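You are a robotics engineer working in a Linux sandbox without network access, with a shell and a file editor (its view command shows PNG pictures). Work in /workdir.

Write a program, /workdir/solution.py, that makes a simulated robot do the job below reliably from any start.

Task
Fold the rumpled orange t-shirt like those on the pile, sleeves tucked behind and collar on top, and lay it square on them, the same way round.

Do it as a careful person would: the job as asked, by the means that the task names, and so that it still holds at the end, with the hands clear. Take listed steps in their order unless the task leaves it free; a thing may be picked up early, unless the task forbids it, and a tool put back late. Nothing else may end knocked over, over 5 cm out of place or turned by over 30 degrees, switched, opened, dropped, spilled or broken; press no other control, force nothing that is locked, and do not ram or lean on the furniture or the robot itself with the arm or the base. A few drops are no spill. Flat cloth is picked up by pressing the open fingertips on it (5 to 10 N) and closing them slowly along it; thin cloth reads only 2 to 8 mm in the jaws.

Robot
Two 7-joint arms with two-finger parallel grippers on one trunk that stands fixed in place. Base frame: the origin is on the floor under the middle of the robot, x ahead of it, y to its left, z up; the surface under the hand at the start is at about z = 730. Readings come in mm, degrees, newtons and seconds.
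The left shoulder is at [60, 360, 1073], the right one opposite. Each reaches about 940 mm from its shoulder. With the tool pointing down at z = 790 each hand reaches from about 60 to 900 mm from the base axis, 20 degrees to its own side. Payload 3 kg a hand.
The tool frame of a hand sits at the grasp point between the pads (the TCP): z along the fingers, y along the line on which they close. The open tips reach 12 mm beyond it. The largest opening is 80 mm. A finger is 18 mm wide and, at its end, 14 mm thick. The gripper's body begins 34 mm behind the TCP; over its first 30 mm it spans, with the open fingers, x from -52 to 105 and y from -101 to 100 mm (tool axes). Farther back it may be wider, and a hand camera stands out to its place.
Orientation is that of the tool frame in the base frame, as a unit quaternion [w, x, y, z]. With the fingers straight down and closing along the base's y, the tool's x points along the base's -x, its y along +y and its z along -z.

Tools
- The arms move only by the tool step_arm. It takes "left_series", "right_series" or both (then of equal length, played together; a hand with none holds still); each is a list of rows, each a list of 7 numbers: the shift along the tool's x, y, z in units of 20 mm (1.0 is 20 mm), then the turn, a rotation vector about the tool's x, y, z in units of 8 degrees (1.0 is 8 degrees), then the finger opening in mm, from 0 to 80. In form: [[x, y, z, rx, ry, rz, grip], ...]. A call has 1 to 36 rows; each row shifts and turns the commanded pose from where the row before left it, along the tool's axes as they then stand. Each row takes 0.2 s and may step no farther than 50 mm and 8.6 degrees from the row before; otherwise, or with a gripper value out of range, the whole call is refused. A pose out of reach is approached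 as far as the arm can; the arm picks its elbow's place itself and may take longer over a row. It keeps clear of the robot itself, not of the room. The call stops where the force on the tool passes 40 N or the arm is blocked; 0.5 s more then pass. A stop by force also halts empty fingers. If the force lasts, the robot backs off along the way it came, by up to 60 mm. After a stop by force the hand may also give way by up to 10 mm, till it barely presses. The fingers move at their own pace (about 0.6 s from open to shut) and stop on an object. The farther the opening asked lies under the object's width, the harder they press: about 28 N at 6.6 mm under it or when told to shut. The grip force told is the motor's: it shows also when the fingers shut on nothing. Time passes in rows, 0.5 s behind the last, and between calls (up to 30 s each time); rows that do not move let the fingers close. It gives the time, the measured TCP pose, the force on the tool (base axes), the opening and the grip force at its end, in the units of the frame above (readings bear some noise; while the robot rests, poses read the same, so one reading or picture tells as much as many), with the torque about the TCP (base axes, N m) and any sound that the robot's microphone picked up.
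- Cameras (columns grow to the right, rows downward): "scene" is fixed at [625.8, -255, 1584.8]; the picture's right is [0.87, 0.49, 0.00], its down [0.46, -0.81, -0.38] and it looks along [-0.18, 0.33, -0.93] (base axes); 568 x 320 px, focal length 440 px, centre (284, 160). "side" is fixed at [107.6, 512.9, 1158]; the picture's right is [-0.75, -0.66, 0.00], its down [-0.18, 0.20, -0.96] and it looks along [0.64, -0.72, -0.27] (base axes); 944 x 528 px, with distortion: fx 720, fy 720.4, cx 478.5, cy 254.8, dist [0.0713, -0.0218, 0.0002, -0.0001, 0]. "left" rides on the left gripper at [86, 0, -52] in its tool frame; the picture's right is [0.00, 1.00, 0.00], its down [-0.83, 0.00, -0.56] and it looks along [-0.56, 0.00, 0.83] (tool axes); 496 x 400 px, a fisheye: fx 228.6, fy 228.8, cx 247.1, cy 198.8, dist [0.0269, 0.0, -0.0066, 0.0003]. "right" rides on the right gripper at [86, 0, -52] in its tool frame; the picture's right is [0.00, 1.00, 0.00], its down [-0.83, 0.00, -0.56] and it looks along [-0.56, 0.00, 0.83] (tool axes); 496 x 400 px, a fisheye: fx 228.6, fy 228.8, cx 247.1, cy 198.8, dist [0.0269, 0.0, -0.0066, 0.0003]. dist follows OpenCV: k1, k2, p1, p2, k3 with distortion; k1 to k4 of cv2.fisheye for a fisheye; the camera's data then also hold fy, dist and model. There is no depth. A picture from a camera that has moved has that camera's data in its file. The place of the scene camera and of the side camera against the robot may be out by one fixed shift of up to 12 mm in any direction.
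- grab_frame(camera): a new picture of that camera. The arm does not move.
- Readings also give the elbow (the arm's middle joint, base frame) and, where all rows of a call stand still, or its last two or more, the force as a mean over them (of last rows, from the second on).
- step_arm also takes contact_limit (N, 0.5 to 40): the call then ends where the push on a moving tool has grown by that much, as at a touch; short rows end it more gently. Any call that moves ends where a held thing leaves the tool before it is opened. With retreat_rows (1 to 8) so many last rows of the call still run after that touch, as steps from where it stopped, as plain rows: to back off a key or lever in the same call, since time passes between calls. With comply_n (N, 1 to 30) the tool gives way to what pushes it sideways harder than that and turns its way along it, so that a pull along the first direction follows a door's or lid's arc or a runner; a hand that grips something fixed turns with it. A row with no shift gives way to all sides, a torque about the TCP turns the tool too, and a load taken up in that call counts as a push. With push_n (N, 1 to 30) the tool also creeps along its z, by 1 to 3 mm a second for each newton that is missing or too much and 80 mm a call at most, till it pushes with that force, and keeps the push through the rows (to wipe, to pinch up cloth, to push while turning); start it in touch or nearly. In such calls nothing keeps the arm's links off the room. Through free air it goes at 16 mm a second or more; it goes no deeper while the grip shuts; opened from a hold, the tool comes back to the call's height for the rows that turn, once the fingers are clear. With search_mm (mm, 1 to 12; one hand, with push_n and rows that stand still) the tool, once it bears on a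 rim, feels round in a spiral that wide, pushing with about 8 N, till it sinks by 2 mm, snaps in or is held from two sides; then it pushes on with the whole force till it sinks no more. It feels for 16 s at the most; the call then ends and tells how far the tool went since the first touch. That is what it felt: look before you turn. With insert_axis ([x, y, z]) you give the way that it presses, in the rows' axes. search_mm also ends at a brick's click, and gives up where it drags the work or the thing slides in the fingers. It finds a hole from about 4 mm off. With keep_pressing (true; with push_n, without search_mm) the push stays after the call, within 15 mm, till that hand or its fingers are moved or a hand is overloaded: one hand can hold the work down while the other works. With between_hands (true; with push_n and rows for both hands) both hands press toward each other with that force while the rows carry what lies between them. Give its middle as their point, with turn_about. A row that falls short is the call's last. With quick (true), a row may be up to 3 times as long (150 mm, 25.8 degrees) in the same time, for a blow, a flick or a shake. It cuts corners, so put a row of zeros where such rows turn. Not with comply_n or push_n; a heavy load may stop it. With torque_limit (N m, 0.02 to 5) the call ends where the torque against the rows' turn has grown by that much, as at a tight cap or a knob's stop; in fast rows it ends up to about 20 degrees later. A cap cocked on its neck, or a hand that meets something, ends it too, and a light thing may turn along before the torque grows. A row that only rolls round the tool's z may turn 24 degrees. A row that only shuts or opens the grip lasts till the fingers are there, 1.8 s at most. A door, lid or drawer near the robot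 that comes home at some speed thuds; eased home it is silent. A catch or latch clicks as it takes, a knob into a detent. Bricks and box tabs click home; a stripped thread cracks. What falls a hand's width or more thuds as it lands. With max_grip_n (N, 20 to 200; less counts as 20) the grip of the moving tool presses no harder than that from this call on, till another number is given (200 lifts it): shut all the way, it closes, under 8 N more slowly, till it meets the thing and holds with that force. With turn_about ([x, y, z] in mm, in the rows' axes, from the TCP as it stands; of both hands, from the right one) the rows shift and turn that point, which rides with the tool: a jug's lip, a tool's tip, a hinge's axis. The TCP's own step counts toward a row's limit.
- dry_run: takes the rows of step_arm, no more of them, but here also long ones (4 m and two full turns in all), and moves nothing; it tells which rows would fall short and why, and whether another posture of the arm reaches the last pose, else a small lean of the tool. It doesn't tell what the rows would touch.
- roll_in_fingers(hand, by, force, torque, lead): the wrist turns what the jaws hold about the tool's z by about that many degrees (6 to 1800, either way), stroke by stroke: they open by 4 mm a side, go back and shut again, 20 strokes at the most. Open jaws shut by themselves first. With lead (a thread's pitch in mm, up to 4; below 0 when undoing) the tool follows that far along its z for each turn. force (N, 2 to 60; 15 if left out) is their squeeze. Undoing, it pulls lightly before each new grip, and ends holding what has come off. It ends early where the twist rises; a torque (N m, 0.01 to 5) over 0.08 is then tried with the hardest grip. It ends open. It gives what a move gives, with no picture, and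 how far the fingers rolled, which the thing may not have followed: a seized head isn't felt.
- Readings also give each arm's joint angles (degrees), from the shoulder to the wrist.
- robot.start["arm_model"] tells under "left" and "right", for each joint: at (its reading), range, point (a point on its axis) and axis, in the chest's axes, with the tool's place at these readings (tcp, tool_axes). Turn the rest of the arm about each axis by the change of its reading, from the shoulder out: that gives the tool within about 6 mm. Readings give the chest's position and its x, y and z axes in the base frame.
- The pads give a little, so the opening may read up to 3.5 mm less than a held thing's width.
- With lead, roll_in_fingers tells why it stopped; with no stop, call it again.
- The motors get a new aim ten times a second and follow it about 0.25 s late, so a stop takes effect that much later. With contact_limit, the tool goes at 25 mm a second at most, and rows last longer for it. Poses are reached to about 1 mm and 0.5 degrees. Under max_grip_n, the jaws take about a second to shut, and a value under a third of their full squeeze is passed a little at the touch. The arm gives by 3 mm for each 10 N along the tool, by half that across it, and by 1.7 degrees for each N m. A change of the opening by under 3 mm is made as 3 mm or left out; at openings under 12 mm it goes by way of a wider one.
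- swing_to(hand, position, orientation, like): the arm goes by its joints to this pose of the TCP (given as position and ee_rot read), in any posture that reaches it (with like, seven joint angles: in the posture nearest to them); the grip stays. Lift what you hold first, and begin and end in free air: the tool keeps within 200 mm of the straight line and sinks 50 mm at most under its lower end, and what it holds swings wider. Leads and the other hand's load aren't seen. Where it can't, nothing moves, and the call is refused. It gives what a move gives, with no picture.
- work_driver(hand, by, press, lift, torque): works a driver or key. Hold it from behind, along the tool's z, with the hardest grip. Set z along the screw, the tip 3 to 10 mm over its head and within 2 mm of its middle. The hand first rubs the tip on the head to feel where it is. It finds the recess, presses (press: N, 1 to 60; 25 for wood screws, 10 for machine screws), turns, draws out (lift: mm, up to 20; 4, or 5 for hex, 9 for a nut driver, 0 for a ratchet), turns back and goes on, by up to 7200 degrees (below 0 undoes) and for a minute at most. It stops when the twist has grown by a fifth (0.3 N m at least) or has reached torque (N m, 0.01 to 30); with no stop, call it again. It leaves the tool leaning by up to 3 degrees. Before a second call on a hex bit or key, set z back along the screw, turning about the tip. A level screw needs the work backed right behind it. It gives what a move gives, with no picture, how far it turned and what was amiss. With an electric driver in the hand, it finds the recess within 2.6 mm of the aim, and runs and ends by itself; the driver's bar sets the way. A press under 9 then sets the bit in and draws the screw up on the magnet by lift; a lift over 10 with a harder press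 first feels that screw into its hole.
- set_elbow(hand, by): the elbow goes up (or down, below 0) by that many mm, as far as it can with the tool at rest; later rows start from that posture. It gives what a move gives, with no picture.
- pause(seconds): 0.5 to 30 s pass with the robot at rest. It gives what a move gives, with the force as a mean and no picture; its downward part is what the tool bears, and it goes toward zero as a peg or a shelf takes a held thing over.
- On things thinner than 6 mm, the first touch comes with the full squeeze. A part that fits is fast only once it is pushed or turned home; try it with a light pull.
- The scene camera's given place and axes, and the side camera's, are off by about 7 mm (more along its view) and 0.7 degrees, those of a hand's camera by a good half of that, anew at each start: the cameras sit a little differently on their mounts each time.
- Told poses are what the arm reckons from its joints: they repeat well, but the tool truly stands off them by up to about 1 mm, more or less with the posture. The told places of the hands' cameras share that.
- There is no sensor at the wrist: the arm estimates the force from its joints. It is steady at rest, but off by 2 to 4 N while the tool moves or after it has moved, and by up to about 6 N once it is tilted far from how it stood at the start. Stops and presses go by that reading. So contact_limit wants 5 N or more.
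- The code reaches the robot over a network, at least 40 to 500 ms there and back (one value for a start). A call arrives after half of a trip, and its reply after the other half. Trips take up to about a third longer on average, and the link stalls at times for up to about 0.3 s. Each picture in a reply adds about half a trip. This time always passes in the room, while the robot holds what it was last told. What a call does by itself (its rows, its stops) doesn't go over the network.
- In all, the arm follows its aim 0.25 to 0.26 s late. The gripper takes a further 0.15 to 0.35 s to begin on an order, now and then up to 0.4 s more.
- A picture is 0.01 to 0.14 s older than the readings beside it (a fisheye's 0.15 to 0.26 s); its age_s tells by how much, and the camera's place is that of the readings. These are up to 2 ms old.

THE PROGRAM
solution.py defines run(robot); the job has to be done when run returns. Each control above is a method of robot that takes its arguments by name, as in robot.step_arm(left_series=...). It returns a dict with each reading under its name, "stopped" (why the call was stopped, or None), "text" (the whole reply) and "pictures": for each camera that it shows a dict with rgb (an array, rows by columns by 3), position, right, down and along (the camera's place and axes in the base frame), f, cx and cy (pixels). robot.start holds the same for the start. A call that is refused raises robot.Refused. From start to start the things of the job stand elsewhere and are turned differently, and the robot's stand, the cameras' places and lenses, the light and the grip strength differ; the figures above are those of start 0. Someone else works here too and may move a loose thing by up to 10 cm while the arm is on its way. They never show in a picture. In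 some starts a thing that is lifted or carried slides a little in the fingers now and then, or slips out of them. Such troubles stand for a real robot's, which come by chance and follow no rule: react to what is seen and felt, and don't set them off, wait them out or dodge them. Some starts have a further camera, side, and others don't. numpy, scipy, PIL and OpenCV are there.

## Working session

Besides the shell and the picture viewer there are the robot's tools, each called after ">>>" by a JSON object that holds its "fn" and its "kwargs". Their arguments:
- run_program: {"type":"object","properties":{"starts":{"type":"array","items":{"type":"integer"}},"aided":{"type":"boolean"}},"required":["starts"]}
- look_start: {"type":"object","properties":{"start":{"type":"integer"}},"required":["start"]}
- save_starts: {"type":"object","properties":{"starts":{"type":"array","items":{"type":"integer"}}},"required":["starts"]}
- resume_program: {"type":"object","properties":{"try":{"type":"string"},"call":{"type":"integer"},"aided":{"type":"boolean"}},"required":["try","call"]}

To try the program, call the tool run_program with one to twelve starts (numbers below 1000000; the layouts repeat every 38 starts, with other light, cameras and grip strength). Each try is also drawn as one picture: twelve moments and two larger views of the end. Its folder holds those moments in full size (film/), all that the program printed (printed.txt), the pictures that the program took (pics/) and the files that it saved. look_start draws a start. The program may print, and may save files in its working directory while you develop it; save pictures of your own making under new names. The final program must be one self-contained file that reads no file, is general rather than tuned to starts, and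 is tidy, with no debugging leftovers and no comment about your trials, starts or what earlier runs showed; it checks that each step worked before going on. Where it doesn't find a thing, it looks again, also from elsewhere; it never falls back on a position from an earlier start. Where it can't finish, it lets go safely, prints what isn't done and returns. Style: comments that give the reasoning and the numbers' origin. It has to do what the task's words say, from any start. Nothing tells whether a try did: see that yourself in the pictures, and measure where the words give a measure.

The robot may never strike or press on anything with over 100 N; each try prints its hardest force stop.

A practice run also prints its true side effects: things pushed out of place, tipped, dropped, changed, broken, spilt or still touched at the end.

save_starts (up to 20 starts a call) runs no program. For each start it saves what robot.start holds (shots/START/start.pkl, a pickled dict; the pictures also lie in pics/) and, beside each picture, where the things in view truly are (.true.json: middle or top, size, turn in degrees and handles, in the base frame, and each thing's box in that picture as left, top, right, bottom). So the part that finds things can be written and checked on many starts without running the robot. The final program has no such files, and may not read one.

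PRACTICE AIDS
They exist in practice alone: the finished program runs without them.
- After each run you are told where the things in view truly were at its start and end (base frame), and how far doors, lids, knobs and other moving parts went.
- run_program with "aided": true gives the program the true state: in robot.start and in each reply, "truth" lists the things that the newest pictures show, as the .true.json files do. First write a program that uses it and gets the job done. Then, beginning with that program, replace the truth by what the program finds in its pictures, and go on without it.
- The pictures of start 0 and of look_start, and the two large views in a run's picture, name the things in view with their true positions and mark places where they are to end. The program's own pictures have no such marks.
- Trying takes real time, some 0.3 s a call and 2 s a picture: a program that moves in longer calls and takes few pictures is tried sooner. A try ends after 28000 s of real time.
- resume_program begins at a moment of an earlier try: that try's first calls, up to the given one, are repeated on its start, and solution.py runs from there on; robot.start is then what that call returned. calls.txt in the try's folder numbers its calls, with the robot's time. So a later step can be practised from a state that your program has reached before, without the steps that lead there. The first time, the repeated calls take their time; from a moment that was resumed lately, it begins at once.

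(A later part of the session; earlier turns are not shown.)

>>> {"fn": "run_program", "kwargs": {"starts": [0,1,2,3,6,7,10,11,13,16,26,28], "aided": true}}

```text
start 0: the program ran to its end; ended at 220 s after 92 calls; force stops 0; side effects: none; picture: runs/010_start0/film.png
truly, at the start (base frame, mm): orange t-shirt middle [641.0, -54.0, 756.0], its own corners (two of the hem, then the upper outer ends) [[585.0, -73.0, 736.0], [614.0, -28.0, 732.0], [649.0, -88.0, 731.0], [650.0, 91.0, 737.0]], the middle of its top edge [684.0, -19.0, 732.0], 20% lying open; folded orange t-shirt middle [686.0, -355.0, 761.0], turned -89.0 degrees; folded orange t-shirt middle [684.0, -363.0, 740.0], turned -92.0 degrees
truly, at the end (base frame, mm): orange t-shirt middle [697.0, -351.0, 793.0], its own corners (two of the hem, then the upper outer ends) [[815.0, -334.0, 763.0], [754.0, -366.0, 781.0], [722.0, -323.0, 815.0], [740.0, -346.0, 795.0]], the middle of its top edge [787.0, -354.0, 780.0], 24% lying open; folded orange t-shirt middle [686.0, -355.0, 761.0], turned -89.0 degrees; folded orange t-shirt middle [684.0, -363.0, 740.0], turned -92.0 degrees

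start 1: the program ran to its end; ended at 170 s after 63 calls; force stops 0; side effects: none; picture: runs/010_start1/film.png
truly, at the start (base frame, mm): orange t-shirt middle [646.0, -4.0, 756.0], its own corners (two of the hem, then the upper outer ends) [[600.0, -43.0, 736.0], [611.0, 10.0, 732.0], [665.0, -33.0, 731.0], [600.0, 134.0, 737.0]], the middle of its top edge [672.0, 44.0, 732.0], 20% lying open; folded orange t-shirt middle [703.0, -377.0, 761.0], turned -59.0 degrees; folded orange t-shirt middle [706.0, -384.0, 740.0], turned -62.0 degrees
truly, at the end (base frame, mm): orange t-shirt middle [578.0, 88.0, 738.0], its own corners (two of the hem, then the upper outer ends) [[664.0, -156.0, 742.0], [513.0, -160.0, 737.0], [613.0, 196.0, 748.0], [580.0, 199.0, 758.0]], the middle of its top edge [569.0, 303.0, 732.0], 57% lying open; folded orange t-shirt middle [703.0, -377.0, 761.0], turned -59.0 degrees; folded orange t-shirt middle [706.0, -384.0, 740.0], turned -62.0 degrees
EXC Trouble('a move fell short: out of reach')

start 2: the program ran to its end; ended at 221 s after 95 calls; force stops 0; side effects: none; picture: runs/010_start2/film.png
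truly, at the start (base frame, mm): orange t-shirt middle [684.0, 121.0, 756.0], its own corners (two of the hem, then the upper outer ends) [[643.0, 77.0, 736.0], [648.0, 130.0, 732.0], [706.0, 94.0, 731.0], [621.0, 253.0, 737.0]], the middle of its top edge [704.0, 172.0, 732.0], 20% lying open; folded orange t-shirt middle [668.0, -204.0, 761.0], turned -118.0 degrees; folded orange t-shirt middle [662.0, -206.0, 740.0], turned -121.0 degrees
truly, at the end (base frame, mm): orange t-shirt middle [685.0, -199.0, 793.0], its own corners (two of the hem, then the upper outer ends) [[810.0, -194.0, 766.0], [781.0, -272.0, 771.0], [698.0, -166.0, 805.0], [804.0, -231.0, 794.0]], the middle of its top edge [759.0, -228.0, 779.0], 23% lying open; folded orange t-shirt middle [668.0, -204.0, 761.0], turned -118.0 degrees; folded orange t-shirt middle [662.0, -206.0, 740.0], turned -121.0 degrees

start 3: the program ran to its end; ended at 128 s after 50 calls; force stops 0; side effects: none; picture: runs/010_start3/film.png
truly, at the start (base frame, mm): orange t-shirt middle [551.0, -83.0, 756.0], its own corners (two of the hem, then the upper outer ends) [[493.0, -95.0, 736.0], [528.0, -54.0, 732.0], [554.0, -117.0, 731.0], [578.0, 61.0, 737.0]], the middle of its top edge [598.0, -53.0, 732.0], 20% lying open; folded orange t-shirt middle [583.0, -421.0, 761.0], turned -72.0 degrees; folded orange t-shirt middle [585.0, -422.0, 740.0], turned -74.0 degrees; wash basket middle [845.0, 360.0, 795.0], turned -90.0 degrees
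truly, at the end (base frame, mm): orange t-shirt middle [502.0, -5.0, 736.0], its own corners (two of the hem, then the upper outer ends) [[621.0, -262.0, 732.0], [438.0, -254.0, 737.0], [534.0, 126.0, 746.0], [721.0, 107.0, 731.0]], the middle of its top edge [474.0, 208.0, 732.0], 73% lying open; folded orange t-shirt middle [583.0, -421.0, 761.0], turned -72.0 degrees; folded orange t-shirt middle [585.0, -422.0, 740.0], turned -74.0 degrees
EXC Trouble('a move fell short: out of reach')

start 6: the program ran to its end; ended at 79 s after 33 calls; force stops 1, the hardest at 40 N; side effects: wash basket is still touched; picture: runs/010_start6/film.png
truly, at the start (base frame, mm): orange t-shirt middle [441.0, -205.0, 756.0], its own corners (two of the hem, then the upper outer ends) [[393.0, -241.0, 736.0], [407.0, -189.0, 732.0], [458.0, -235.0, 731.0], [403.0, -63.0, 737.0]], the middle of its top edge [470.0, -158.0, 732.0], 21% lying open; folded orange t-shirt middle [484.0, -540.0, 761.0], turned -80.0 degrees; folded orange t-shirt middle [486.0, -541.0, 740.0], turned -83.0 degrees
truly, at the end (base frame, mm): orange t-shirt middle [481.0, -54.0, 735.0], its own corners (two of the hem, then the upper outer ends) [[637.0, -297.0, 732.0], [319.0, -281.0, 743.0], [478.0, 70.0, 742.0], [709.0, 83.0, 735.0]], the middle of its top edge [442.0, 157.0, 732.0], 80% lying open; wash basket middle [750.0, 263.0, 795.0], turned -89.0 degrees; folded orange t-shirt middle [484.0, -540.0, 761.0], turned -80.0 degrees; folded orange t-shirt middle [486.0, -541.0, 740.0], turned -83.0 degrees
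EXC Trouble('a move fell short: stopped in row 10 (left hand): the force on the tool passed its limit at

start 7: the program ran to its end; ended at 136 s after 63 calls; force stops 0; side effects: none; picture: runs/010_start7/film.png
truly, at the start (base frame, mm): orange t-shirt middle [606.0, -45.0, 756.0], its own corners (two of the hem, then the upper outer ends) [[546.0, -48.0, 736.0], [587.0, -13.0, 732.0], [603.0, -80.0, 731.0], [654.0, 93.0, 737.0]], the middle of its top edge [656.0, -23.0, 732.0], 20% lying open; folded orange t-shirt middle [614.0, -321.0, 761.0], turned -121.0 degrees; folded orange t-shirt middle [609.0, -323.0, 740.0], turned -123.0 degrees
truly, at the end (base frame, mm): orange t-shirt middle [526.0, 91.0, 738.0], its own corners (two of the hem, then the upper outer ends) [[605.0, -156.0, 742.0], [464.0, -157.0, 737.0], [577.0, 213.0, 742.0], [547.0, 174.0, 748.0]], the middle of its top edge [513.0, 308.0, 732.0], 57% lying open; folded orange t-shirt middle [614.0, -321.0, 761.0], turned -121.0 degrees; folded orange t-shirt middle [609.0, -323.0, 740.0], turned -123.0 degrees
EXC Trouble('a move fell short: out of reach')

start 10: the program ran to its end; ended at 62 s after 26 calls; force stops 1, the hardest at 47 N; side effects: shirt is still touched; picture: runs/010_start10/film.png
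truly, at the start (base frame, mm): orange t-shirt middle [430.0, 43.0, 756.0], its own corners (two of the hem, then the upper outer ends) [[376.0, 18.0, 736.0], [400.0, 66.0, 732.0], [441.0, 10.0, 731.0], [422.0, 189.0, 737.0]], the middle of its top edge [468.0, 83.0, 732.0], 21% lying open; folded orange t-shirt middle [381.0, -311.0, 761.0], turned -93.0 degrees; wash basket middle [745.0, 560.0, 795.0], turned -90.0 degrees; folded orange t-shirt middle [378.0, -322.0, 740.0], turned -96.0 degrees
truly, at the end (base frame, mm): orange t-shirt middle [795.0, 74.0, 978.0], its own corners (two of the hem, then the upper outer ends) [[789.0, -170.0, 834.0], [802.0, -147.0, 1146.0], [837.0, 187.0, 983.0], [758.0, 192.0, 750.0]], the middle of its top edge [812.0, 281.0, 1010.0], 16% lying open
EXC Trouble('a move fell short: stopped in row 21 (left hand): the force on the tool passed its limit at

start 11: the program ran to its end; ended at 133 s after 65 calls; force stops 0; side effects: none; picture: runs/010_start11/film.png
truly, at the start (base frame, mm): orange t-shirt middle [741.0, 81.0, 756.0], its own corners (two of the hem, then the upper outer ends) [[696.0, 42.0, 736.0], [706.0, 94.0, 732.0], [761.0, 52.0, 731.0], [693.0, 219.0, 737.0]], the middle of its top edge [767.0, 130.0, 732.0], 20% lying open; folded orange t-shirt middle [801.0, -301.0, 761.0], turned -118.0 degrees; folded orange t-shirt middle [795.0, -303.0, 740.0], turned -121.0 degrees
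truly, at the end (base frame, mm): orange t-shirt middle [630.0, 160.0, 739.0], its own corners (two of the hem, then the upper outer ends) [[734.0, -88.0, 732.0], [576.0, -77.0, 736.0], [656.0, 294.0, 748.0], [733.0, 251.0, 750.0]], the middle of its top edge [630.0, 369.0, 732.0], 58% lying open; folded orange t-shirt middle [801.0, -301.0, 761.0], turned -118.0 degrees; folded orange t-shirt middle [795.0, -303.0, 740.0], turned -121.0 degrees
EXC Trouble('a move fell short: out of reach')

start 13: the program ran to its end; ended at 102 s after 40 calls; force stops 0; side effects: none; picture: runs/010_start13/film.png
truly, at the start (base frame, mm): orange t-shirt middle [615.0, -205.0, 756.0], its own corners (two of the hem, then the upper outer ends) [[558.0, -219.0, 736.0], [591.0, -177.0, 732.0], [620.0, -239.0, 731.0], [635.0, -60.0, 737.0]], the middle of its top edge [661.0, -173.0, 732.0], 20% lying open; folded orange t-shirt middle [650.0, -586.0, 761.0], turned -74.0 degrees; folded orange t-shirt middle [652.0, -588.0, 740.0], turned -77.0 degrees
truly, at the end (base frame, mm): orange t-shirt middle [501.0, -32.0, 735.0], its own corners (two of the hem, then the upper outer ends) [[399.0, -287.0, 737.0], [635.0, -275.0, 732.0], [729.0, 63.0, 732.0], [494.0, 85.0, 742.0]], the middle of its top edge [473.0, 182.0, 732.0], 79% lying open; folded orange t-shirt middle [650.0, -586.0, 761.0], turned -74.0 degrees; folded orange t-shirt middle [652.0, -588.0, 740.0], turned -77.0 degrees
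EXC Trouble('a move fell short: out of reach')

start 16: the program ran to its end; ended at 159 s after 64 calls; force stops 0; side effects: none; picture: runs/010_start16/film.png
truly, at the start (base frame, mm): orange t-shirt middle [721.0, -154.0, 756.0], its own corners (two of the hem, then the upper outer ends) [[661.0, -153.0, 736.0], [704.0, -121.0, 732.0], [716.0, -189.0, 731.0], [779.0, -20.0, 737.0]], the middle of its top edge [773.0, -136.0, 732.0], 20% lying open; folded orange t-shirt middle [568.0, -424.0, 761.0], turned -89.0 degrees; folded orange t-shirt middle [566.0, -433.0, 740.0], turned -92.0 degrees
truly, at the end (base frame, mm): orange t-shirt middle [527.0, 6.0, 738.0], its own corners (two of the hem, then the upper outer ends) [[640.0, -247.0, 746.0], [468.0, -240.0, 737.0], [578.0, 132.0, 740.0], [535.0, 114.0, 749.0]], the middle of its top edge [517.0, 220.0, 732.0], 58% lying open; folded orange t-shirt middle [568.0, -424.0, 761.0], turned -89.0 degrees; folded orange t-shirt middle [566.0, -433.0, 740.0], turned -92.0 degrees
EXC Trouble('a move fell short: out of reach')

start 26: the program ran to its end; ended at 79 s after 33 calls; force stops 1, the hardest at 40 N; side effects: wash basket is still touched; picture: runs/010_start26/film.png
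truly, at the start (base frame, mm): orange t-shirt middle [557.0, 51.0, 756.0], its own corners (two of the hem, then the upper outer ends) [[499.0, 35.0, 736.0], [531.0, 79.0, 732.0], [562.0, 17.0, 731.0], [573.0, 197.0, 737.0]], the middle of its top edge [601.0, 85.0, 732.0], 20% lying open; folded orange t-shirt middle [479.0, -245.0, 761.0], turned -80.0 degrees; folded orange t-shirt middle [481.0, -246.0, 740.0], turned -83.0 degrees
truly, at the end (base frame, mm): orange t-shirt middle [514.0, 160.0, 735.0], its own corners (two of the hem, then the upper outer ends) [[670.0, -81.0, 732.0], [384.0, -76.0, 740.0], [515.0, 283.0, 742.0], [741.0, 299.0, 733.0]], the middle of its top edge [471.0, 368.0, 732.0], 79% lying open; folded orange t-shirt middle [479.0, -245.0, 761.0], turned -80.0 degrees; folded orange t-shirt middle [481.0, -246.0, 740.0], turned -83.0 degrees; wash basket middle [798.0, 511.0, 795.0], turned -90.0 degrees
EXC Trouble('a move fell short: stopped in row 10 (left hand): the force on the tool passed its limit at

start 28: the program ran to its end; ended at 65 s after 26 calls; force stops 1, the hardest at 40 N; side effects: shirt is still touched; picture: runs/010_start28/film.png
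truly, at the start (base frame, mm): orange t-shirt middle [441.0, 58.0, 756.0], its own corners (two of the hem, then the upper outer ends) [[381.0, 55.0, 736.0], [422.0, 90.0, 732.0], [438.0, 23.0, 731.0], [490.0, 195.0, 737.0]], the middle of its top edge [491.0, 80.0, 732.0], 20% lying open; folded orange t-shirt middle [391.0, -209.0, 761.0], turned -102.0 degrees; folded orange t-shirt middle [388.0, -221.0, 740.0], turned -105.0 degrees
truly, at the end (base frame, mm): orange t-shirt middle [805.0, 192.0, 976.0], its own corners (two of the hem, then the upper outer ends) [[829.0, -59.0, 835.0], [808.0, -19.0, 1145.0], [831.0, 325.0, 985.0], [774.0, 307.0, 745.0]], the middle of its top edge [800.0, 398.0, 1009.0], 16% lying open; wash basket middle [745.0, 560.0, 795.0], turned -90.0 degrees
EXC Trouble('a move fell short: stopped in row 21 (left hand): the force on the tool passed its limit at
```

```bash
cd /workdir; for n in 1 3 6 7 10 11 13 16 26 28; do echo "== $n"; grep -E '^near [0-9]' runs/010_start$n/log.txt; grep -v '^ ' runs/010_start$n/log.txt | grep -E '^#' | grep -v pic | tail -2 | sed 's/hand out of reach, approached as far as the arm can//; s/(1 is at the shoulder)//; s/(the readings.*//' | cut -c1-420; grep -A1 'File' runs/010_start$n/log.txt | grep -E 'in (far_flap|half_fold|carry|turn_over|hang_and_lay|open_up|look|pinch)' | awk '{printf $NF" "}'; echo; done
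```

```text
== 1
near 441.0 pile [ 704. -381.] 30.4 left -227 basket 334.0 yc 95 xn 469.0
#60 [982s t=161.2] step 9  | l [579,294,1130] F[-3,0,-1] w80.0 q[108,24,-108,116,19,73,-98] | r [580,-106,1130] F[-1,0,-1] w80.0 q[101,32,-89,102,27,80,-83] 
#63 [988s t=170.1] step 16  | l [682,-108,856] F[0,0,0] w35.7 q[55,56,-30,72,46,53,-164] | r [495,-189,848] F[0,0,-1] w36.3 q[-2,12,27,149,46,7,-27]  left : row 15 (row 15: the arm would meet the other arm; short by 12.0 mm and 0.0 degrees)
half_fold 
== 3
near 285.0 pile [ 584. -419.] 18.4 left -279 basket 170.0 yc -9 xn 370
#49 [965s t=123.5] step 1  | l [378,178,758] F[2,0,-1] w36.2 q[101,40,-45,147,136,10,-161] | r [378,-238,758] F[-3,0,0] w35.8 q[94,38,-48,151,143,15,-176] 
#50 [969s t=127.7] step 10  | l [432,185,968] F[1,0,-1] w80.0 q[140,49,-108,154,56,48,-102] | r [417,-229,936] F[-3,0,1] w80.0 q[-43,9,76,138,145,-33,-210]  right : row 6 (row 6: joint 6, 7 at its end ; short by 35.0 mm and 3.0 degrees)
look 
== 6
near 189.0 pile [ 483. -542.] 10.0 left -415 basket 64.0 yc -58 xn 335
#30 [603s t=75.0] step 10  | l [463,142,1131] F[1,0,0] w80.0 q[67,-20,-33,127,-16,73,-49] | r [464,-258,1131] F[-1,-2,-1] w80.0 q[53,-29,-32,134,-20,75,-59] 
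#33 [612s t=79.2] step 10  | l [569,126,826] F[2,1,-1] w36.0 q[56,29,-30,124,26,32,-77] | r [598,-289,822] F[-2,0,0] w35.7 q[44,29,-34,127,30,32,-109] stopped in row 10 (left hand): the force on the tool passed its limit at 40 N 
turn_over pinch 
== 7
near 391.0 pile [ 614. -328.] -31.6 left -173 basket 288.0 yc 97 xn 419.0
#60 [928s t=130.9] step 9  | l [529,295,1130] F[0,0,0] w80.0 q[127,27,-126,125,18,72,-97] | r [529,-101,1130] F[0,-1,-1] w79.6 q[118,30,-101,111,25,78,-81] 
#63 [935s t=136.0] step 16  | l [621,-99,865] F[-1,0,0] w35.6 q[164,-94,-90,87,-90,76,-106] | r [444,-193,848] F[0,-2,-1] w36.4 q[111,35,-80,152,92,40,-50]  left : row 15 (row 15: joint 1 at its end ; short by 26.0 mm and 0.0 degrees)
half_fold 
== 10
near 193.0 pile [ 371. -313.] -3.1 left -199 basket 384.0 yc 71 xn 370
#25 [483s t=57.0] step 4 {'push_n': 7.0} | l [625,137,745] F[-1,0,7] w3.1 q[19,41,2,111,-3,27,-108] 
#26 [535s t=62.0] step 24  | l [800,249,1132] F[-1,0,0] w3.1 q[10,41,-2,49,1,88,-82] | r [799,-150,1162] F[-1,0,0] w3.4 q[15,40,-12,52,38,84,-87] stopped in row 21 (left hand): the force on the tool passed its limit at 47 N 
open_up hang_and_lay 
== 11
near 487.0 pile [ 799. -304.] -28.3 left -151 basket 600.0 yc 153 xn 515.0
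#64 [976s t=129.5] step 16  | l [758,-81,818] F[0,-1,1] w35.7 q[23,71,16,47,-3,54,-147] | r [552,-78,820] F[2,-2,-1] w36.4 q[80,38,-46,126,86,28,-41] 
#65 [978s t=132.8] step 5  | l [762,-80,775] F[1,0,3] w35.7 q[7,98,86,43,-102,71,-123] | r [554,-78,767] F[1,-2,0] w36.4 q[83,50,-45,122,78,24,-26]  left : row 4 (row 4: the arm would meet the other arm; short by 7.0 mm and 3.0 degrees)
half_fold pinch 
== 13
near 335.0 pile [ 653. -591.] 15.2 left -455 basket 120.0 yc -37 xn 363.0
#39 [830s t=98.3] step 1  | l [371,140,758] F[-1,0,0] w35.6 q[63,29,-13,161,26,-26,-63] | r [371,-286,758] F[1,0,0] w36.3 q[66,27,-33,151,145,7,-198] 
#40 [835s t=101.7] step 10  | l [424,150,967] F[0,0,-2] w80.0 q[147,40,-109,153,46,42,-90] | r [408,-270,929] F[1,-1,0] w80.0 q[-62,12,92,142,139,-33,-209]  right : row 6 (row 6: joint 6, 7 at its end ; short by 41.0 mm and 2.0 degrees)
look 
== 16
near 385.0 pile [ 568. -427.] 0.7 left -317 basket 176.0 yc 6 xn 413.0
#63 [925s t=155.8] step 16  | l [620,-240,819] F[1,-1,2] w35.9 q[62,72,-34,51,50,58,-152] | r [435,-240,820] F[0,1,-1] w35.6 q[94,-67,-108,156,-107,42,71] 
#64 [928s t=159.2] step 5  | l [622,-242,773] F[2,0,0] w35.9 q[35,76,27,48,-42,52,-115] | r [437,-240,766] F[0,0,0] w35.6 q[107,-66,-113,152,-116,53,84]  left : row 4 (row 4: the arm would meet the other arm; short by 8.0 mm and 3.0 degrees)
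half_fold pinch 
== 26
near 237.0 pile [ 473. -245.] 9.1 left -119 basket 344.0 yc 151 xn 370
#30 [632s t=75.6] step 9  | l [499,353,1130] F[0,0,0] w80.0 q[19,-22,-14,132,-11,70,-81] | r [501,-48,1130] F[0,-1,-1] w80.0 q[61,-2,-24,111,-5,74,-52] 
#33 [639s t=78.9] step 10  | l [592,346,826] F[-1,-2,3] w36.2 q[15,22,-12,131,10,27,-85] | r [629,-79,822] F[1,1,-2] w36.2 q[48,37,-22,107,20,40,-88] stopped in row 10 (left hand): the force on the tool passed its limit at 40 N 
turn_over pinch 
== 28
near 193.0 pile [ 395. -212.] -12.6 left -80 basket 390.0 yc 190 xn 370
#25 [486s t=60.6] step 4 {'push_n': 7.0} | l [670,249,744] F[-1,0,7] w4.0 q[7,43,3,109,-4,28,-125] 
#26 [534s t=65.4] step 24  | l [800,370,1134] F[-1,-1,1] w4.0 q[0,39,-2,52,2,88,-91] | r [806,-22,1160] F[-1,1,0] w4.2 q[17,46,4,45,28,72,-78] stopped in row 21 (left hand): the force on the tool passed its limit at 40 N 
open_up hang_and_lay 
```

```bash
cd /workdir && python3 dev/sheet.py 010 0,1,2,7,11,16 '^d.*(turned|strip)' 3 280 0.85
```

```text
(no output)
```

View /workdir/view/a.jpg

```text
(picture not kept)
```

```bash
cd /workdir && for n in 0 1 2 7 16; do echo == $n; grep -E '^(tail|span|turn|laid|near e|corner|strip|hem|bundle|pile|pulled|pinched|diag)' runs/010_start$n/log.txt | tr '\n' ';' | sed 's/\.0//g; s/np.float64//g; s/pinched/P/g' | cut -c1-1100; echo; done; python3 dev/sheet.py 010 0,2 '(hem|half|bundle|carry|placed|end)' 6 190 0.7; grep -E '^#' runs/010_start0/log.txt | grep -v pic | sed -n '20,32p' | cut -c1-200
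```

```text
== 0
P {'left': 4};tail [552. -70.] 400;P {'right': 5};diagonal 622 -130 [652.  98.] print 3304;P {'left': 3.3};laid score 549 angle -78.6 [454. 265.] up False;turn_over top [ 44. 128.] corner [498. 128.] hem [495.  81.];P {'left': 3.3, 'right': 4};span 423;turned score 511 angle -89.9 [503. 257.] up True;turn_over top [ 32. 110.] corner [491. 146.] hem [495.  81.];P {'left': 3.3, 'right': 2.3};span 434;turned score 501 angle -87.5 [466. 259.] up False;near edge [-92, -97, -97, -99, -100, -104, -107, -109, -111, -112, -112];corner [408. 227.] tip [132. 254.];P {'left': 3.6, 'right': 2.3};strip [-101, -99, -98, -97, -100, -98, -93] [106, 108, 111, 106, 115, 121, 114] widths [207, 207, 209, 203, 215, 219, 207];hem {'left': (474.99999999999994), 'right': (482.99999999999994)};P {'left': 2.3, 'right': 3.3};bundle [[-13, -101], [240, 117]];pile [ 684. -356.] 0.9;P {'right': 4.6};

== 1
P {'left': 4.4};tail [604. -80.] 409;P {'right': 5.7};diagonal 582 -142 [751. 145.] print 7584;P {'left': 3.1};laid score 557 angle -82.1 [557. 321.] up False;turn_over top [ 45. 128.] corner [500. 141.] hem [498.  94.];P {'left': 3.4, 'right': 3.4};span 430;turned score 455 angle -86.5 [571. 320.] up True;turn_over top [ 32. 110.] corner [489. 169.] hem [489. 104.];P {'left': 2.7, 'right': 3.6};span 433;turned score 433 angle -87.4 [567. 317.] up False;near edge [-102, -106, -110, -111, -105, -107, -108, -110, -112, -113, -115];corner [485. 175.] tip [120. 245.];P {'left': 2.9, 'right': 4.2};strip [-109, -109, -110, -102, -102, -103, -104] [94, 98, 95, 101, 117, 122, 121] widths [203, 207, 205, 203, 219, 225, 225];hem {'left': (480), 'right': (472.99999999999994)};

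== 2
P {'left': 3.6};tail [616. 112.] 396;P {'right': 4.4};diagonal 592 -137 [725. 285.] print 6552;P {'left': 4.2};laid score 511 angle -80.1 [527. 459.] up False;turn_over top [ 43. 128.] corner [492. 127.] hem [490.  80.];P {'left': 4, 'right': 3.6};span 431;turned score 543 angle -87.4 [552. 446.] up True;turn_over top [ 37. 110.] corner [486. 160.] hem [488.  95.];P {'left': 3.6, 'right': 3.6};span 433;turned score 411 angle -89.2 [544. 449.] up False;near edge [-88, -88, -91, -93, -94, -98, -99, -99, -100, -101, -101];corner [474. 164.] tip [142. 216.];P {'left': 4.6, 'right': 3.6};strip [-103, -104, -99, -96, -94, -91, -87] [100, 101, 101, 107, 109, 108, 112] widths [203, 205, 200, 203, 203, 199, 199];hem {'left': (4730000000000006), 'right': (477)};P {'left': 3.6, 'right': 2.6};pulled 47;bundle [[-20, -108], [231, 111]];pile [ 667. -198.] -28.5;P {'right': 4};

== 7
P {'left': 3.2};tail [558. -32.] 409;P {'right': 5.2};diagonal 599 -138 [698. 163.] print 7156;P {'left': 3.6};laid score 469 angle -78 [492. 332.] up False;turn_over top [ 43. 128.] corner [503. 154.] hem [502. 107.];P {'left': 2.8, 'right': 2.4};span 442;turned score 405 angle -85.6 [516. 317.] up True;turn_over top [ 35. 110.] corner [500. 168.] hem [498. 103.];P {'left': 3.6, 'right': 3.2};span 445;turned score 340 angle -85.5 [500. 321.] up False;near edge [-97, -100, -103, -104, -102, -103, -106, -109, -110, -115, -118];corner [487. 180.] tip [142. 228.];P {'left': 3.6, 'right': 3.2};strip [-104, -103, -105, -101, -102, -102, -103] [99, 108, 110, 108, 115, 115, 112] widths [203, 211, 215, 209, 217, 217, 215];hem {'left': (483.99999999999994), 'right': (480.99999999999994)};

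== 16
P {'left': 5.5};tail [582. -74.] 404;P {'right': 3.7};diagonal 551 -133 [674.  76.] print 4652;P {'left': 3.2};laid score 477 angle -81.4 [490. 236.] up False;turn_over top [ 43. 128.] corner [498. 149.] hem [497. 102.];P {'left': 3.2, 'right': 3.7};span 424;turned score 487 angle -88.1 [520. 235.] up True;turn_over top [ 30. 110.] corner [487. 164.] hem [491.  99.];P {'left': 3.2, 'right': 3.7};span 431;turned score 467 angle -86 [494. 237.] up False;near edge [-82, -86, -87, -92, -94, -97, -100, -102, -105, -107, -112];corner [490. 169.] tip [125. 245.];P {'left': 2.3, 'right': 2.3};strip [-106, -102, -104, -103, -102, -102, -102] [107, 105, 105, 108, 117, 121, 123] widths [213, 207, 209, 211, 219, 223, 225];hem {'left': (482), 'right': (476)};

#26 [570s t=71.7] step 24  | l [819,205,1130] F[0,0,-1] w3.0 q[18,45,-13,45,10,84,-82] | r [820,-190,1160] F[1,0,0] w3.6 q[12,45,-16,44,42,87,-90] 
#28 [617s t=76.7] step 17  | l [379,206,758] F[-1,-2,0] w3.0 q[31,18,-1,160,17,1,-77] | r [367,-186,756] F[2,1,1] w3.6 q[52,20,-11,157,51,5,-99] 
#29 [629s t=78.3] step 1  | l [378,206,758] F[-1,-2,-1] w36.0 q[31,18,-1,160,17,1,-77] | r [366,-187,758] F[1,0,2] w36.6 q[54,20,-13,157,50,6,-98] 
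#30 [637s t=81.4] step 9  | l [500,226,1130] F[1,-2,-1] w79.5 q[39,-17,-18,127,-11,72,-65] | r [499,-173,1130] F[1,0,1] w79.9 q[71,-18,-42,124,-17,73,-53] 
#33 [643s t=85.8] step 10  | l [592,231,757] F[-1,-2,0] w36.0 q[29,34,-13,125,20,23,-79] | r [628,-189,757] F[0,0,0] w35.6 q[47,44,-29,113,38,33,-110] 
#34 [650s t=87.1] step 2  | l [591,232,746] F[0,-1,0] w36.0 q[28,36,-12,124,20,22,-79] | r [629,-190,746] F[1,0,1] w35.6 q[46,45,-28,112,38,32,-109] 
#35 [675s t=90.4] step 4 {'push_n': 7.0} | l [592,232,744] F[-1,-2,7] w3.3 q[28,36,-12,124,20,21,-79] | r [629,-189,745] F[2,0,6] w4.0 q[45,45,-27,112,39,32,-110] 
#36 [707s t=95.0] step 18  | l [822,202,1129] F[0,-2,-2] w3.3 q[20,46,-18,44,14,84,-82] | r [820,-221,1132] F[0,1,1] w4.0 q[28,49,-39,45,29,87,-88] 
#38 [748s t=100.8] step 18  | l [380,201,756] F[0,0,-1] w3.3 q[52,30,-14,166,14,-32,-62] | r [379,-222,757] F[1,1,1] w3.6 q[107,46,-53,153,134,21,-157] 
#39 [757s t=102.3] step 1  | l [377,202,758] F[-1,-1,-1] w36.3 q[54,29,-16,167,12,-33,-60] | r [378,-222,758] F[3,1,1] w35.6 q[108,46,-53,153,134,20,-157] 
#40 [761s t=106.7] step 10  | l [500,226,1130] F[1,-3,0] w79.5 q[128,37,-121,126,27,77,-96] | r [503,-173,1129] F[0,1,1] w79.5 q[128,35,-116,122,27,78,-90] 
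#43 [772s t=111.8] step 10  | l [612,209,758] F[0,-1,-1] w36.0 q[60,48,-43,116,55,38,-110] | r [584,-223,757] F[1,1,0] w36.0 q[62,46,-43,122,57,36,-113] 
#44 [778s t=113.2] step 2  | l [613,210,746] F[0,-1,-2] w36.0 q[58,50,-41,115,56,37,-111] | r [584,-223,747] F[2,-1,2] w36.0 q[61,47,-42,121,58,35,-114] 
```

View /workdir/view/a.jpg

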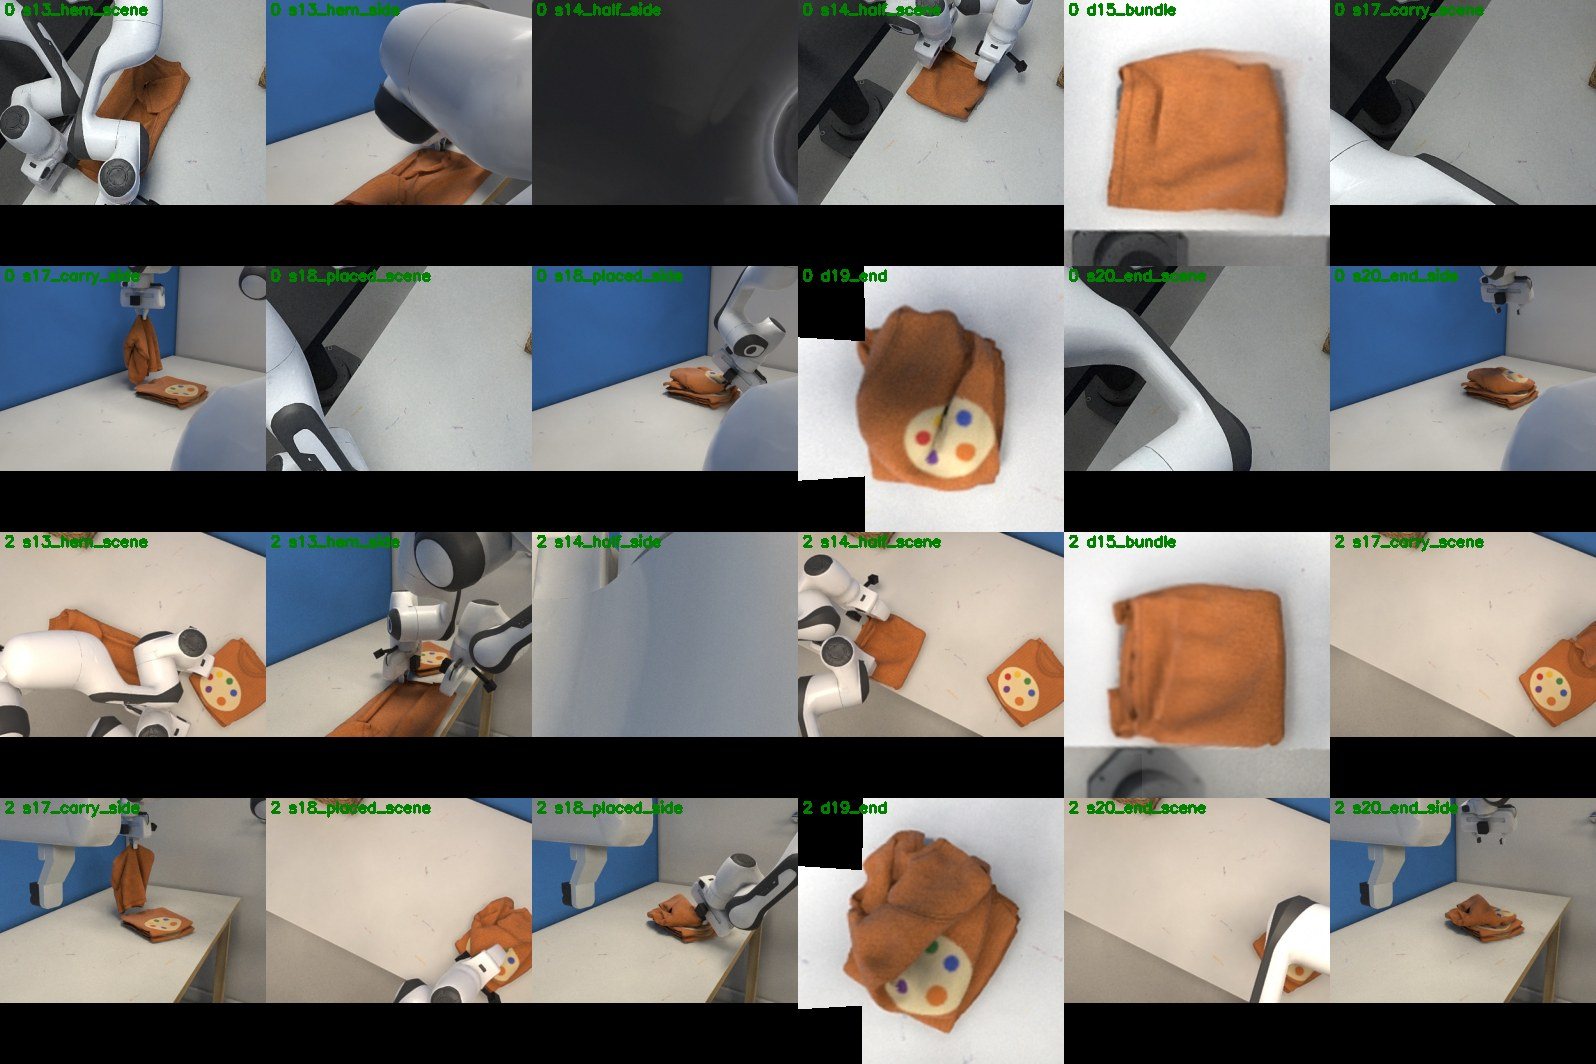

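```bash
cd /workdir && ls && ls src dev runs | head -100 && wc -l src/*.py && cat src/a_motion.py
```

```text
__pycache__
dev
pics
runs
shots
solution.py
src
start0
view
dev:
build.sh
fake.py
fake_script.py
layouts.py
lib0.py
mont.py
sheet.py
show.py
sol_008.py
summ.py
t1.py
t2.py
t3.py
t4.py
t5.py
t6.py
t7.py
v1.py
v2.py
v3.py
v4.py
zoom.py

runs:
002_start1
004_start0
005_start0
005_start22
005_start9
006_start9
007_start0
007_start1
007_start10
007_start11
007_start13
007_start16
007_start2
007_start26
007_start28
007_start3
007_start6
007_start7
008_start0
008_start1
008_start10
008_start11
008_start13
008_start16
008_start2
008_start26
008_start28
008_start3
008_start6
008_start7
009_start0
010_start0
010_start1
010_start10
010_start11
010_start13
010_start16
010_start2
010_start26
010_start28
010_start3
010_start6
010_start7

src:
a_motion.py
b2_shape.py
b_vision.py
c_job.py
z_dev.py
  189 src/a_motion.py
   78 src/b2_shape.py
  137 src/b_vision.py
  351 src/c_job.py
   53 src/z_dev.py
  808 total
import cv2
import numpy as np
from scipy.spatial import cKDTree
from scipy.spatial.transform import Rotation

HANDS = ("left", "right")
OUT = {"left": 1.0, "right": -1.0}      # sign of y on a hand's own side
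SHOULDER = {h: np.array([60.0, 360.0 * OUT[h], 1073.0]) for h in HANDS}
DOWN = np.diag([-1.0, 1.0, -1.0])       # fingers down, closing along y
TIP = 12.0                              # the fingertips reach this far past the TCP


class Trouble(Exception):
    """A step did not come out as planned; the table has to be looked at anew."""


def other(hand):
    return "right" if hand == "left" else "left"


def unit(v):
    v = np.asarray(v, float)
    return v / max(np.linalg.norm(v), 1e-9)


def heading(v):
    return float(np.degrees(np.arctan2(v[1], v[0])))


def way(degrees):
    return np.array([np.cos(np.radians(degrees)), np.sin(np.radians(degrees))])


def wrap(degrees, middle=0.0, period=360.0):
    return (degrees - middle + period / 2) % period - period / 2 + middle


# ---------------------------------------------------------------- moving

def spare_reach(hand, position, finger_axis):
    """How much farther (mm) the wrist could go. From the arm model: the wrist centre lies
    207 mm behind the TCP and 88 mm off the tool's axis, and at most 719 mm from the shoulder."""
    to_shoulder = SHOULDER[hand] - (position - 207.0 * finger_axis)
    along = np.sum(to_shoulder * finger_axis, -1)
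    across = np.sqrt(np.maximum(np.sum(to_shoulder ** 2, -1) - along ** 2, 0.0))
    return 719.0 - np.hypot(along, across - 88.0)


def attitude(yaw, pitch, roll):
    """Tool axes. At yaw 0 the hand's camera is on the robot's side and looks ahead;
    a positive pitch swings the fingers ahead, a positive roll to the hand's left."""
    angles = np.stack([yaw, -np.asarray(pitch), roll], -1)
    return Rotation.from_euler("ZYX", angles, degrees=True).as_matrix() @ DOWN


def ease_of_reach(hand, position, finger_axis):
    """Zero where the wrist is neither stretched out nor folded up, else the mm that are missing.
    The elbow's range lets the wrist come no nearer to the shoulder than 212 mm."""
    spare = spare_reach(hand, position, finger_axis)
    return np.minimum(spare - 8.0, 0.0) + np.minimum(719.0 - spare - 228.0, 0.0)


def leaned(hand, poses):
    """Tool axes for rows of poses, leaning to or from the shoulder as far as reach demands."""
    axes = attitude(poses[:, 3], poses[:, 4], poses[:, 5])
    out = poses[:, :3] - SHOULDER[hand]
    hinge = np.stack([out[:, 1], -out[:, 0], 0 * out[:, 0]], -1)
    hinge /= np.linalg.norm(hinge, axis=1, keepdims=True)
    z = axes[:, :, 2]
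    hinge[spare_reach(hand, poses[:, :3], z) > 250] *= -1
    leans = np.radians(np.arange(0.0, 70.0, 0.5))[:, None, None]
    tried = (z * np.cos(leans) + np.cross(hinge, z) * np.sin(leans)
             + hinge * np.sum(hinge * z, -1, keepdims=True) * (1 - np.cos(leans)))
    best = np.argmax(ease_of_reach(hand, poses[:, :3], tried), 0)
    return Rotation.from_rotvec(hinge * leans[best, 0]).as_matrix() @ axes


def level_pitch(hand, position, yaw, wanted=0.0):
    """The pitch nearest to the wanted one that brings a spot in reach with both fingertips level.
    Beyond 22 degrees the hand's camera would touch the table."""
    pitches = np.array(sorted(np.arange(-35.0, 22.5), key=lambda p: abs(p - wanted)))
    axes = attitude(yaw + 0 * pitches, pitches, 0 * pitches)
    return pitches[np.argmax(ease_of_reach(hand, np.asarray(position), axes[:, :, 2]))]


class Arms:
    """Both arms, steered by poses [x, y, z, yaw, pitch, roll, opening] in the base frame."""

    def __init__(self, robot):
        self.robot = robot
        self.now = robot.start
        self.aim = {}
        for h in HANDS:
            yaw, pitch, roll = Rotation.from_matrix(self.axes(h) @ DOWN).as_euler("ZYX", degrees=True)
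            opening = 0.0 if self.now[h + "_grasp_force"] > 10 else min(self.opening(h), 80.0)
            self.aim[h] = np.array([*self.at(h), wrap(yaw, -60 * OUT[h]), -pitch, roll, opening])

    def at(self, hand):
        return np.array(self.now[hand + "_position"], float)

    def axes(self, hand):
        w, x, y, z = self.now[hand + "_ee_rot"]
        return Rotation.from_quat([x, y, z, w]).as_matrix()

    def opening(self, hand):
        return float(self.now[hand + "_grip_width"])

    def _keyframes(self, hand, steps, count):
        """Each step is a dict that changes some of xy, x, y, z, yaw, pitch, roll and grip."""
        slots = {"xy": slice(0, 2), "x": 0, "y": 1, "z": 2, "yaw": 3, "pitch": 4, "roll": 5, "grip": 6}
        frames = [self.aim[hand].copy()]
        for step in list(steps) + [{}] * (count - len(steps)):
            frames.append(frames[-1].copy())
            for name, value in step.items():
                frames[-1][slots[name]] = value
        return np.array(frames)

    def move(self, steps, pace=45.0, ease=0, wait=0, **options):
        """Take the hands through their lists of steps, in time with each other. pace is in mm a
        row; ease spreads the start and the stop over that many rows, so that hanging cloth
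        swings less; wait adds rows at rest."""
        count = max(len(s) for s in steps.values())
        grid = np.linspace(0, count, 60 * count + 1)
        dense, axes, cost = {}, {}, np.zeros(len(grid) - 1)
        for h in steps:
            frames = self._keyframes(h, steps[h], count)
            dense[h] = np.stack([np.interp(grid, np.arange(count + 1), c) for c in frames.T], 1)
            dense[h][:, 6] = frames[np.ceil(grid).astype(int), 6]
            axes[h] = Rotation.from_matrix(leaned(h, dense[h]))
            shift = np.linalg.norm(np.diff(dense[h][:, :3], axis=0), axis=1)
            turn = np.degrees((axes[h][:-1].inv() * axes[h][1:]).magnitude())
            cost = np.maximum(cost, np.maximum(shift / pace, turn / 7.5))   # a row turns 8.6 at most
        done = np.concatenate([[0.0], np.cumsum(cost + 1e-6)])
        rows = max(int(np.ceil(done[-1] + ease - 0.01)), 1)
        k = np.arange(rows) + 0.5
        speed = np.minimum(1.0, np.minimum(k, rows - k) / ease) if ease else np.ones(rows)
        place = np.interp(np.cumsum(speed) / speed.sum() * done[-1], done, np.arange(len(grid)))
        place = np.concatenate([place, place[-1:].repeat(wait)])
        low = np.minimum(place.astype(int), len(grid) - 2)
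        part = (place - low)[:, None]
        paths = {}
        for h in steps:
            poses = dense[h][low] * (1 - part) + dense[h][low + 1] * part
            poses[:, 6] = dense[h][low + 1, 6]
            turn = (axes[h][low].inv() * axes[h][low + 1]).as_rotvec()
            paths[h] = poses, (axes[h][low] * Rotation.from_rotvec(turn * part)).as_matrix()
        for first in range(0, len(place), 36):
            self._play({h: (p[first:first + 36], r[first:first + 36]) for h, (p, r) in paths.items()}, options)

    def rows(self, steps, **options):
        """Play the steps as they are, one to a row, and go on from the height where they end."""
        paths = {}
        for h in steps:
            poses = self._keyframes(h, steps[h], len(steps[h]))[1:]
            paths[h] = poses, leaned(h, poses)
        self._play(paths, options)
        for h in steps:
            self.aim[h][2] = self.at(h)[2]

    def _play(self, paths, options):
        series = {}
        for h, (poses, axes) in paths.items():
            position, frame, rows = self.at(h), self.axes(h), []
            for pose, wanted in zip(poses, axes):
                shift = frame.T @ (pose[:3] - position)
                turn = np.degrees(Rotation.from_matrix(frame.T @ wanted).as_rotvec())
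                shift *= min(1.0, 49.5 / max(np.linalg.norm(shift), 1e-9))
                turn *= min(1.0, 8.5 / max(np.linalg.norm(turn), 1e-9))
                rows.append([*(shift / 20).tolist(), *(turn / 8).tolist(), float(pose[6])])
                position = position + frame @ shift
                frame = frame @ Rotation.from_rotvec(turn, degrees=True).as_matrix()
            series[h + "_series"] = rows
        self.now = self.robot.step_arm(**series, **options)
        short = False
        for h, (poses, _) in paths.items():
            self.aim[h] = poses[-1].copy()
            if np.linalg.norm(self.at(h) - poses[-1, :3]) > 12 or self.now["stopped"]:
                short = True
                self._take_measured(h)
        if short and "contact_limit" not in options:
            raise Trouble("a move fell short: %s" % (self.now["stopped"] or "out of reach"))

    def _take_measured(self, hand):
        yaw, pitch, roll = Rotation.from_matrix(self.axes(hand) @ DOWN).as_euler("ZYX", degrees=True)
        self.aim[hand][:6] = [*self.at(hand), wrap(yaw, -60 * OUT[hand]), -pitch, roll]

    def picture(self, hand):
        return self.robot.grab_frame(camera=hand)["pictures"][hand]
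```

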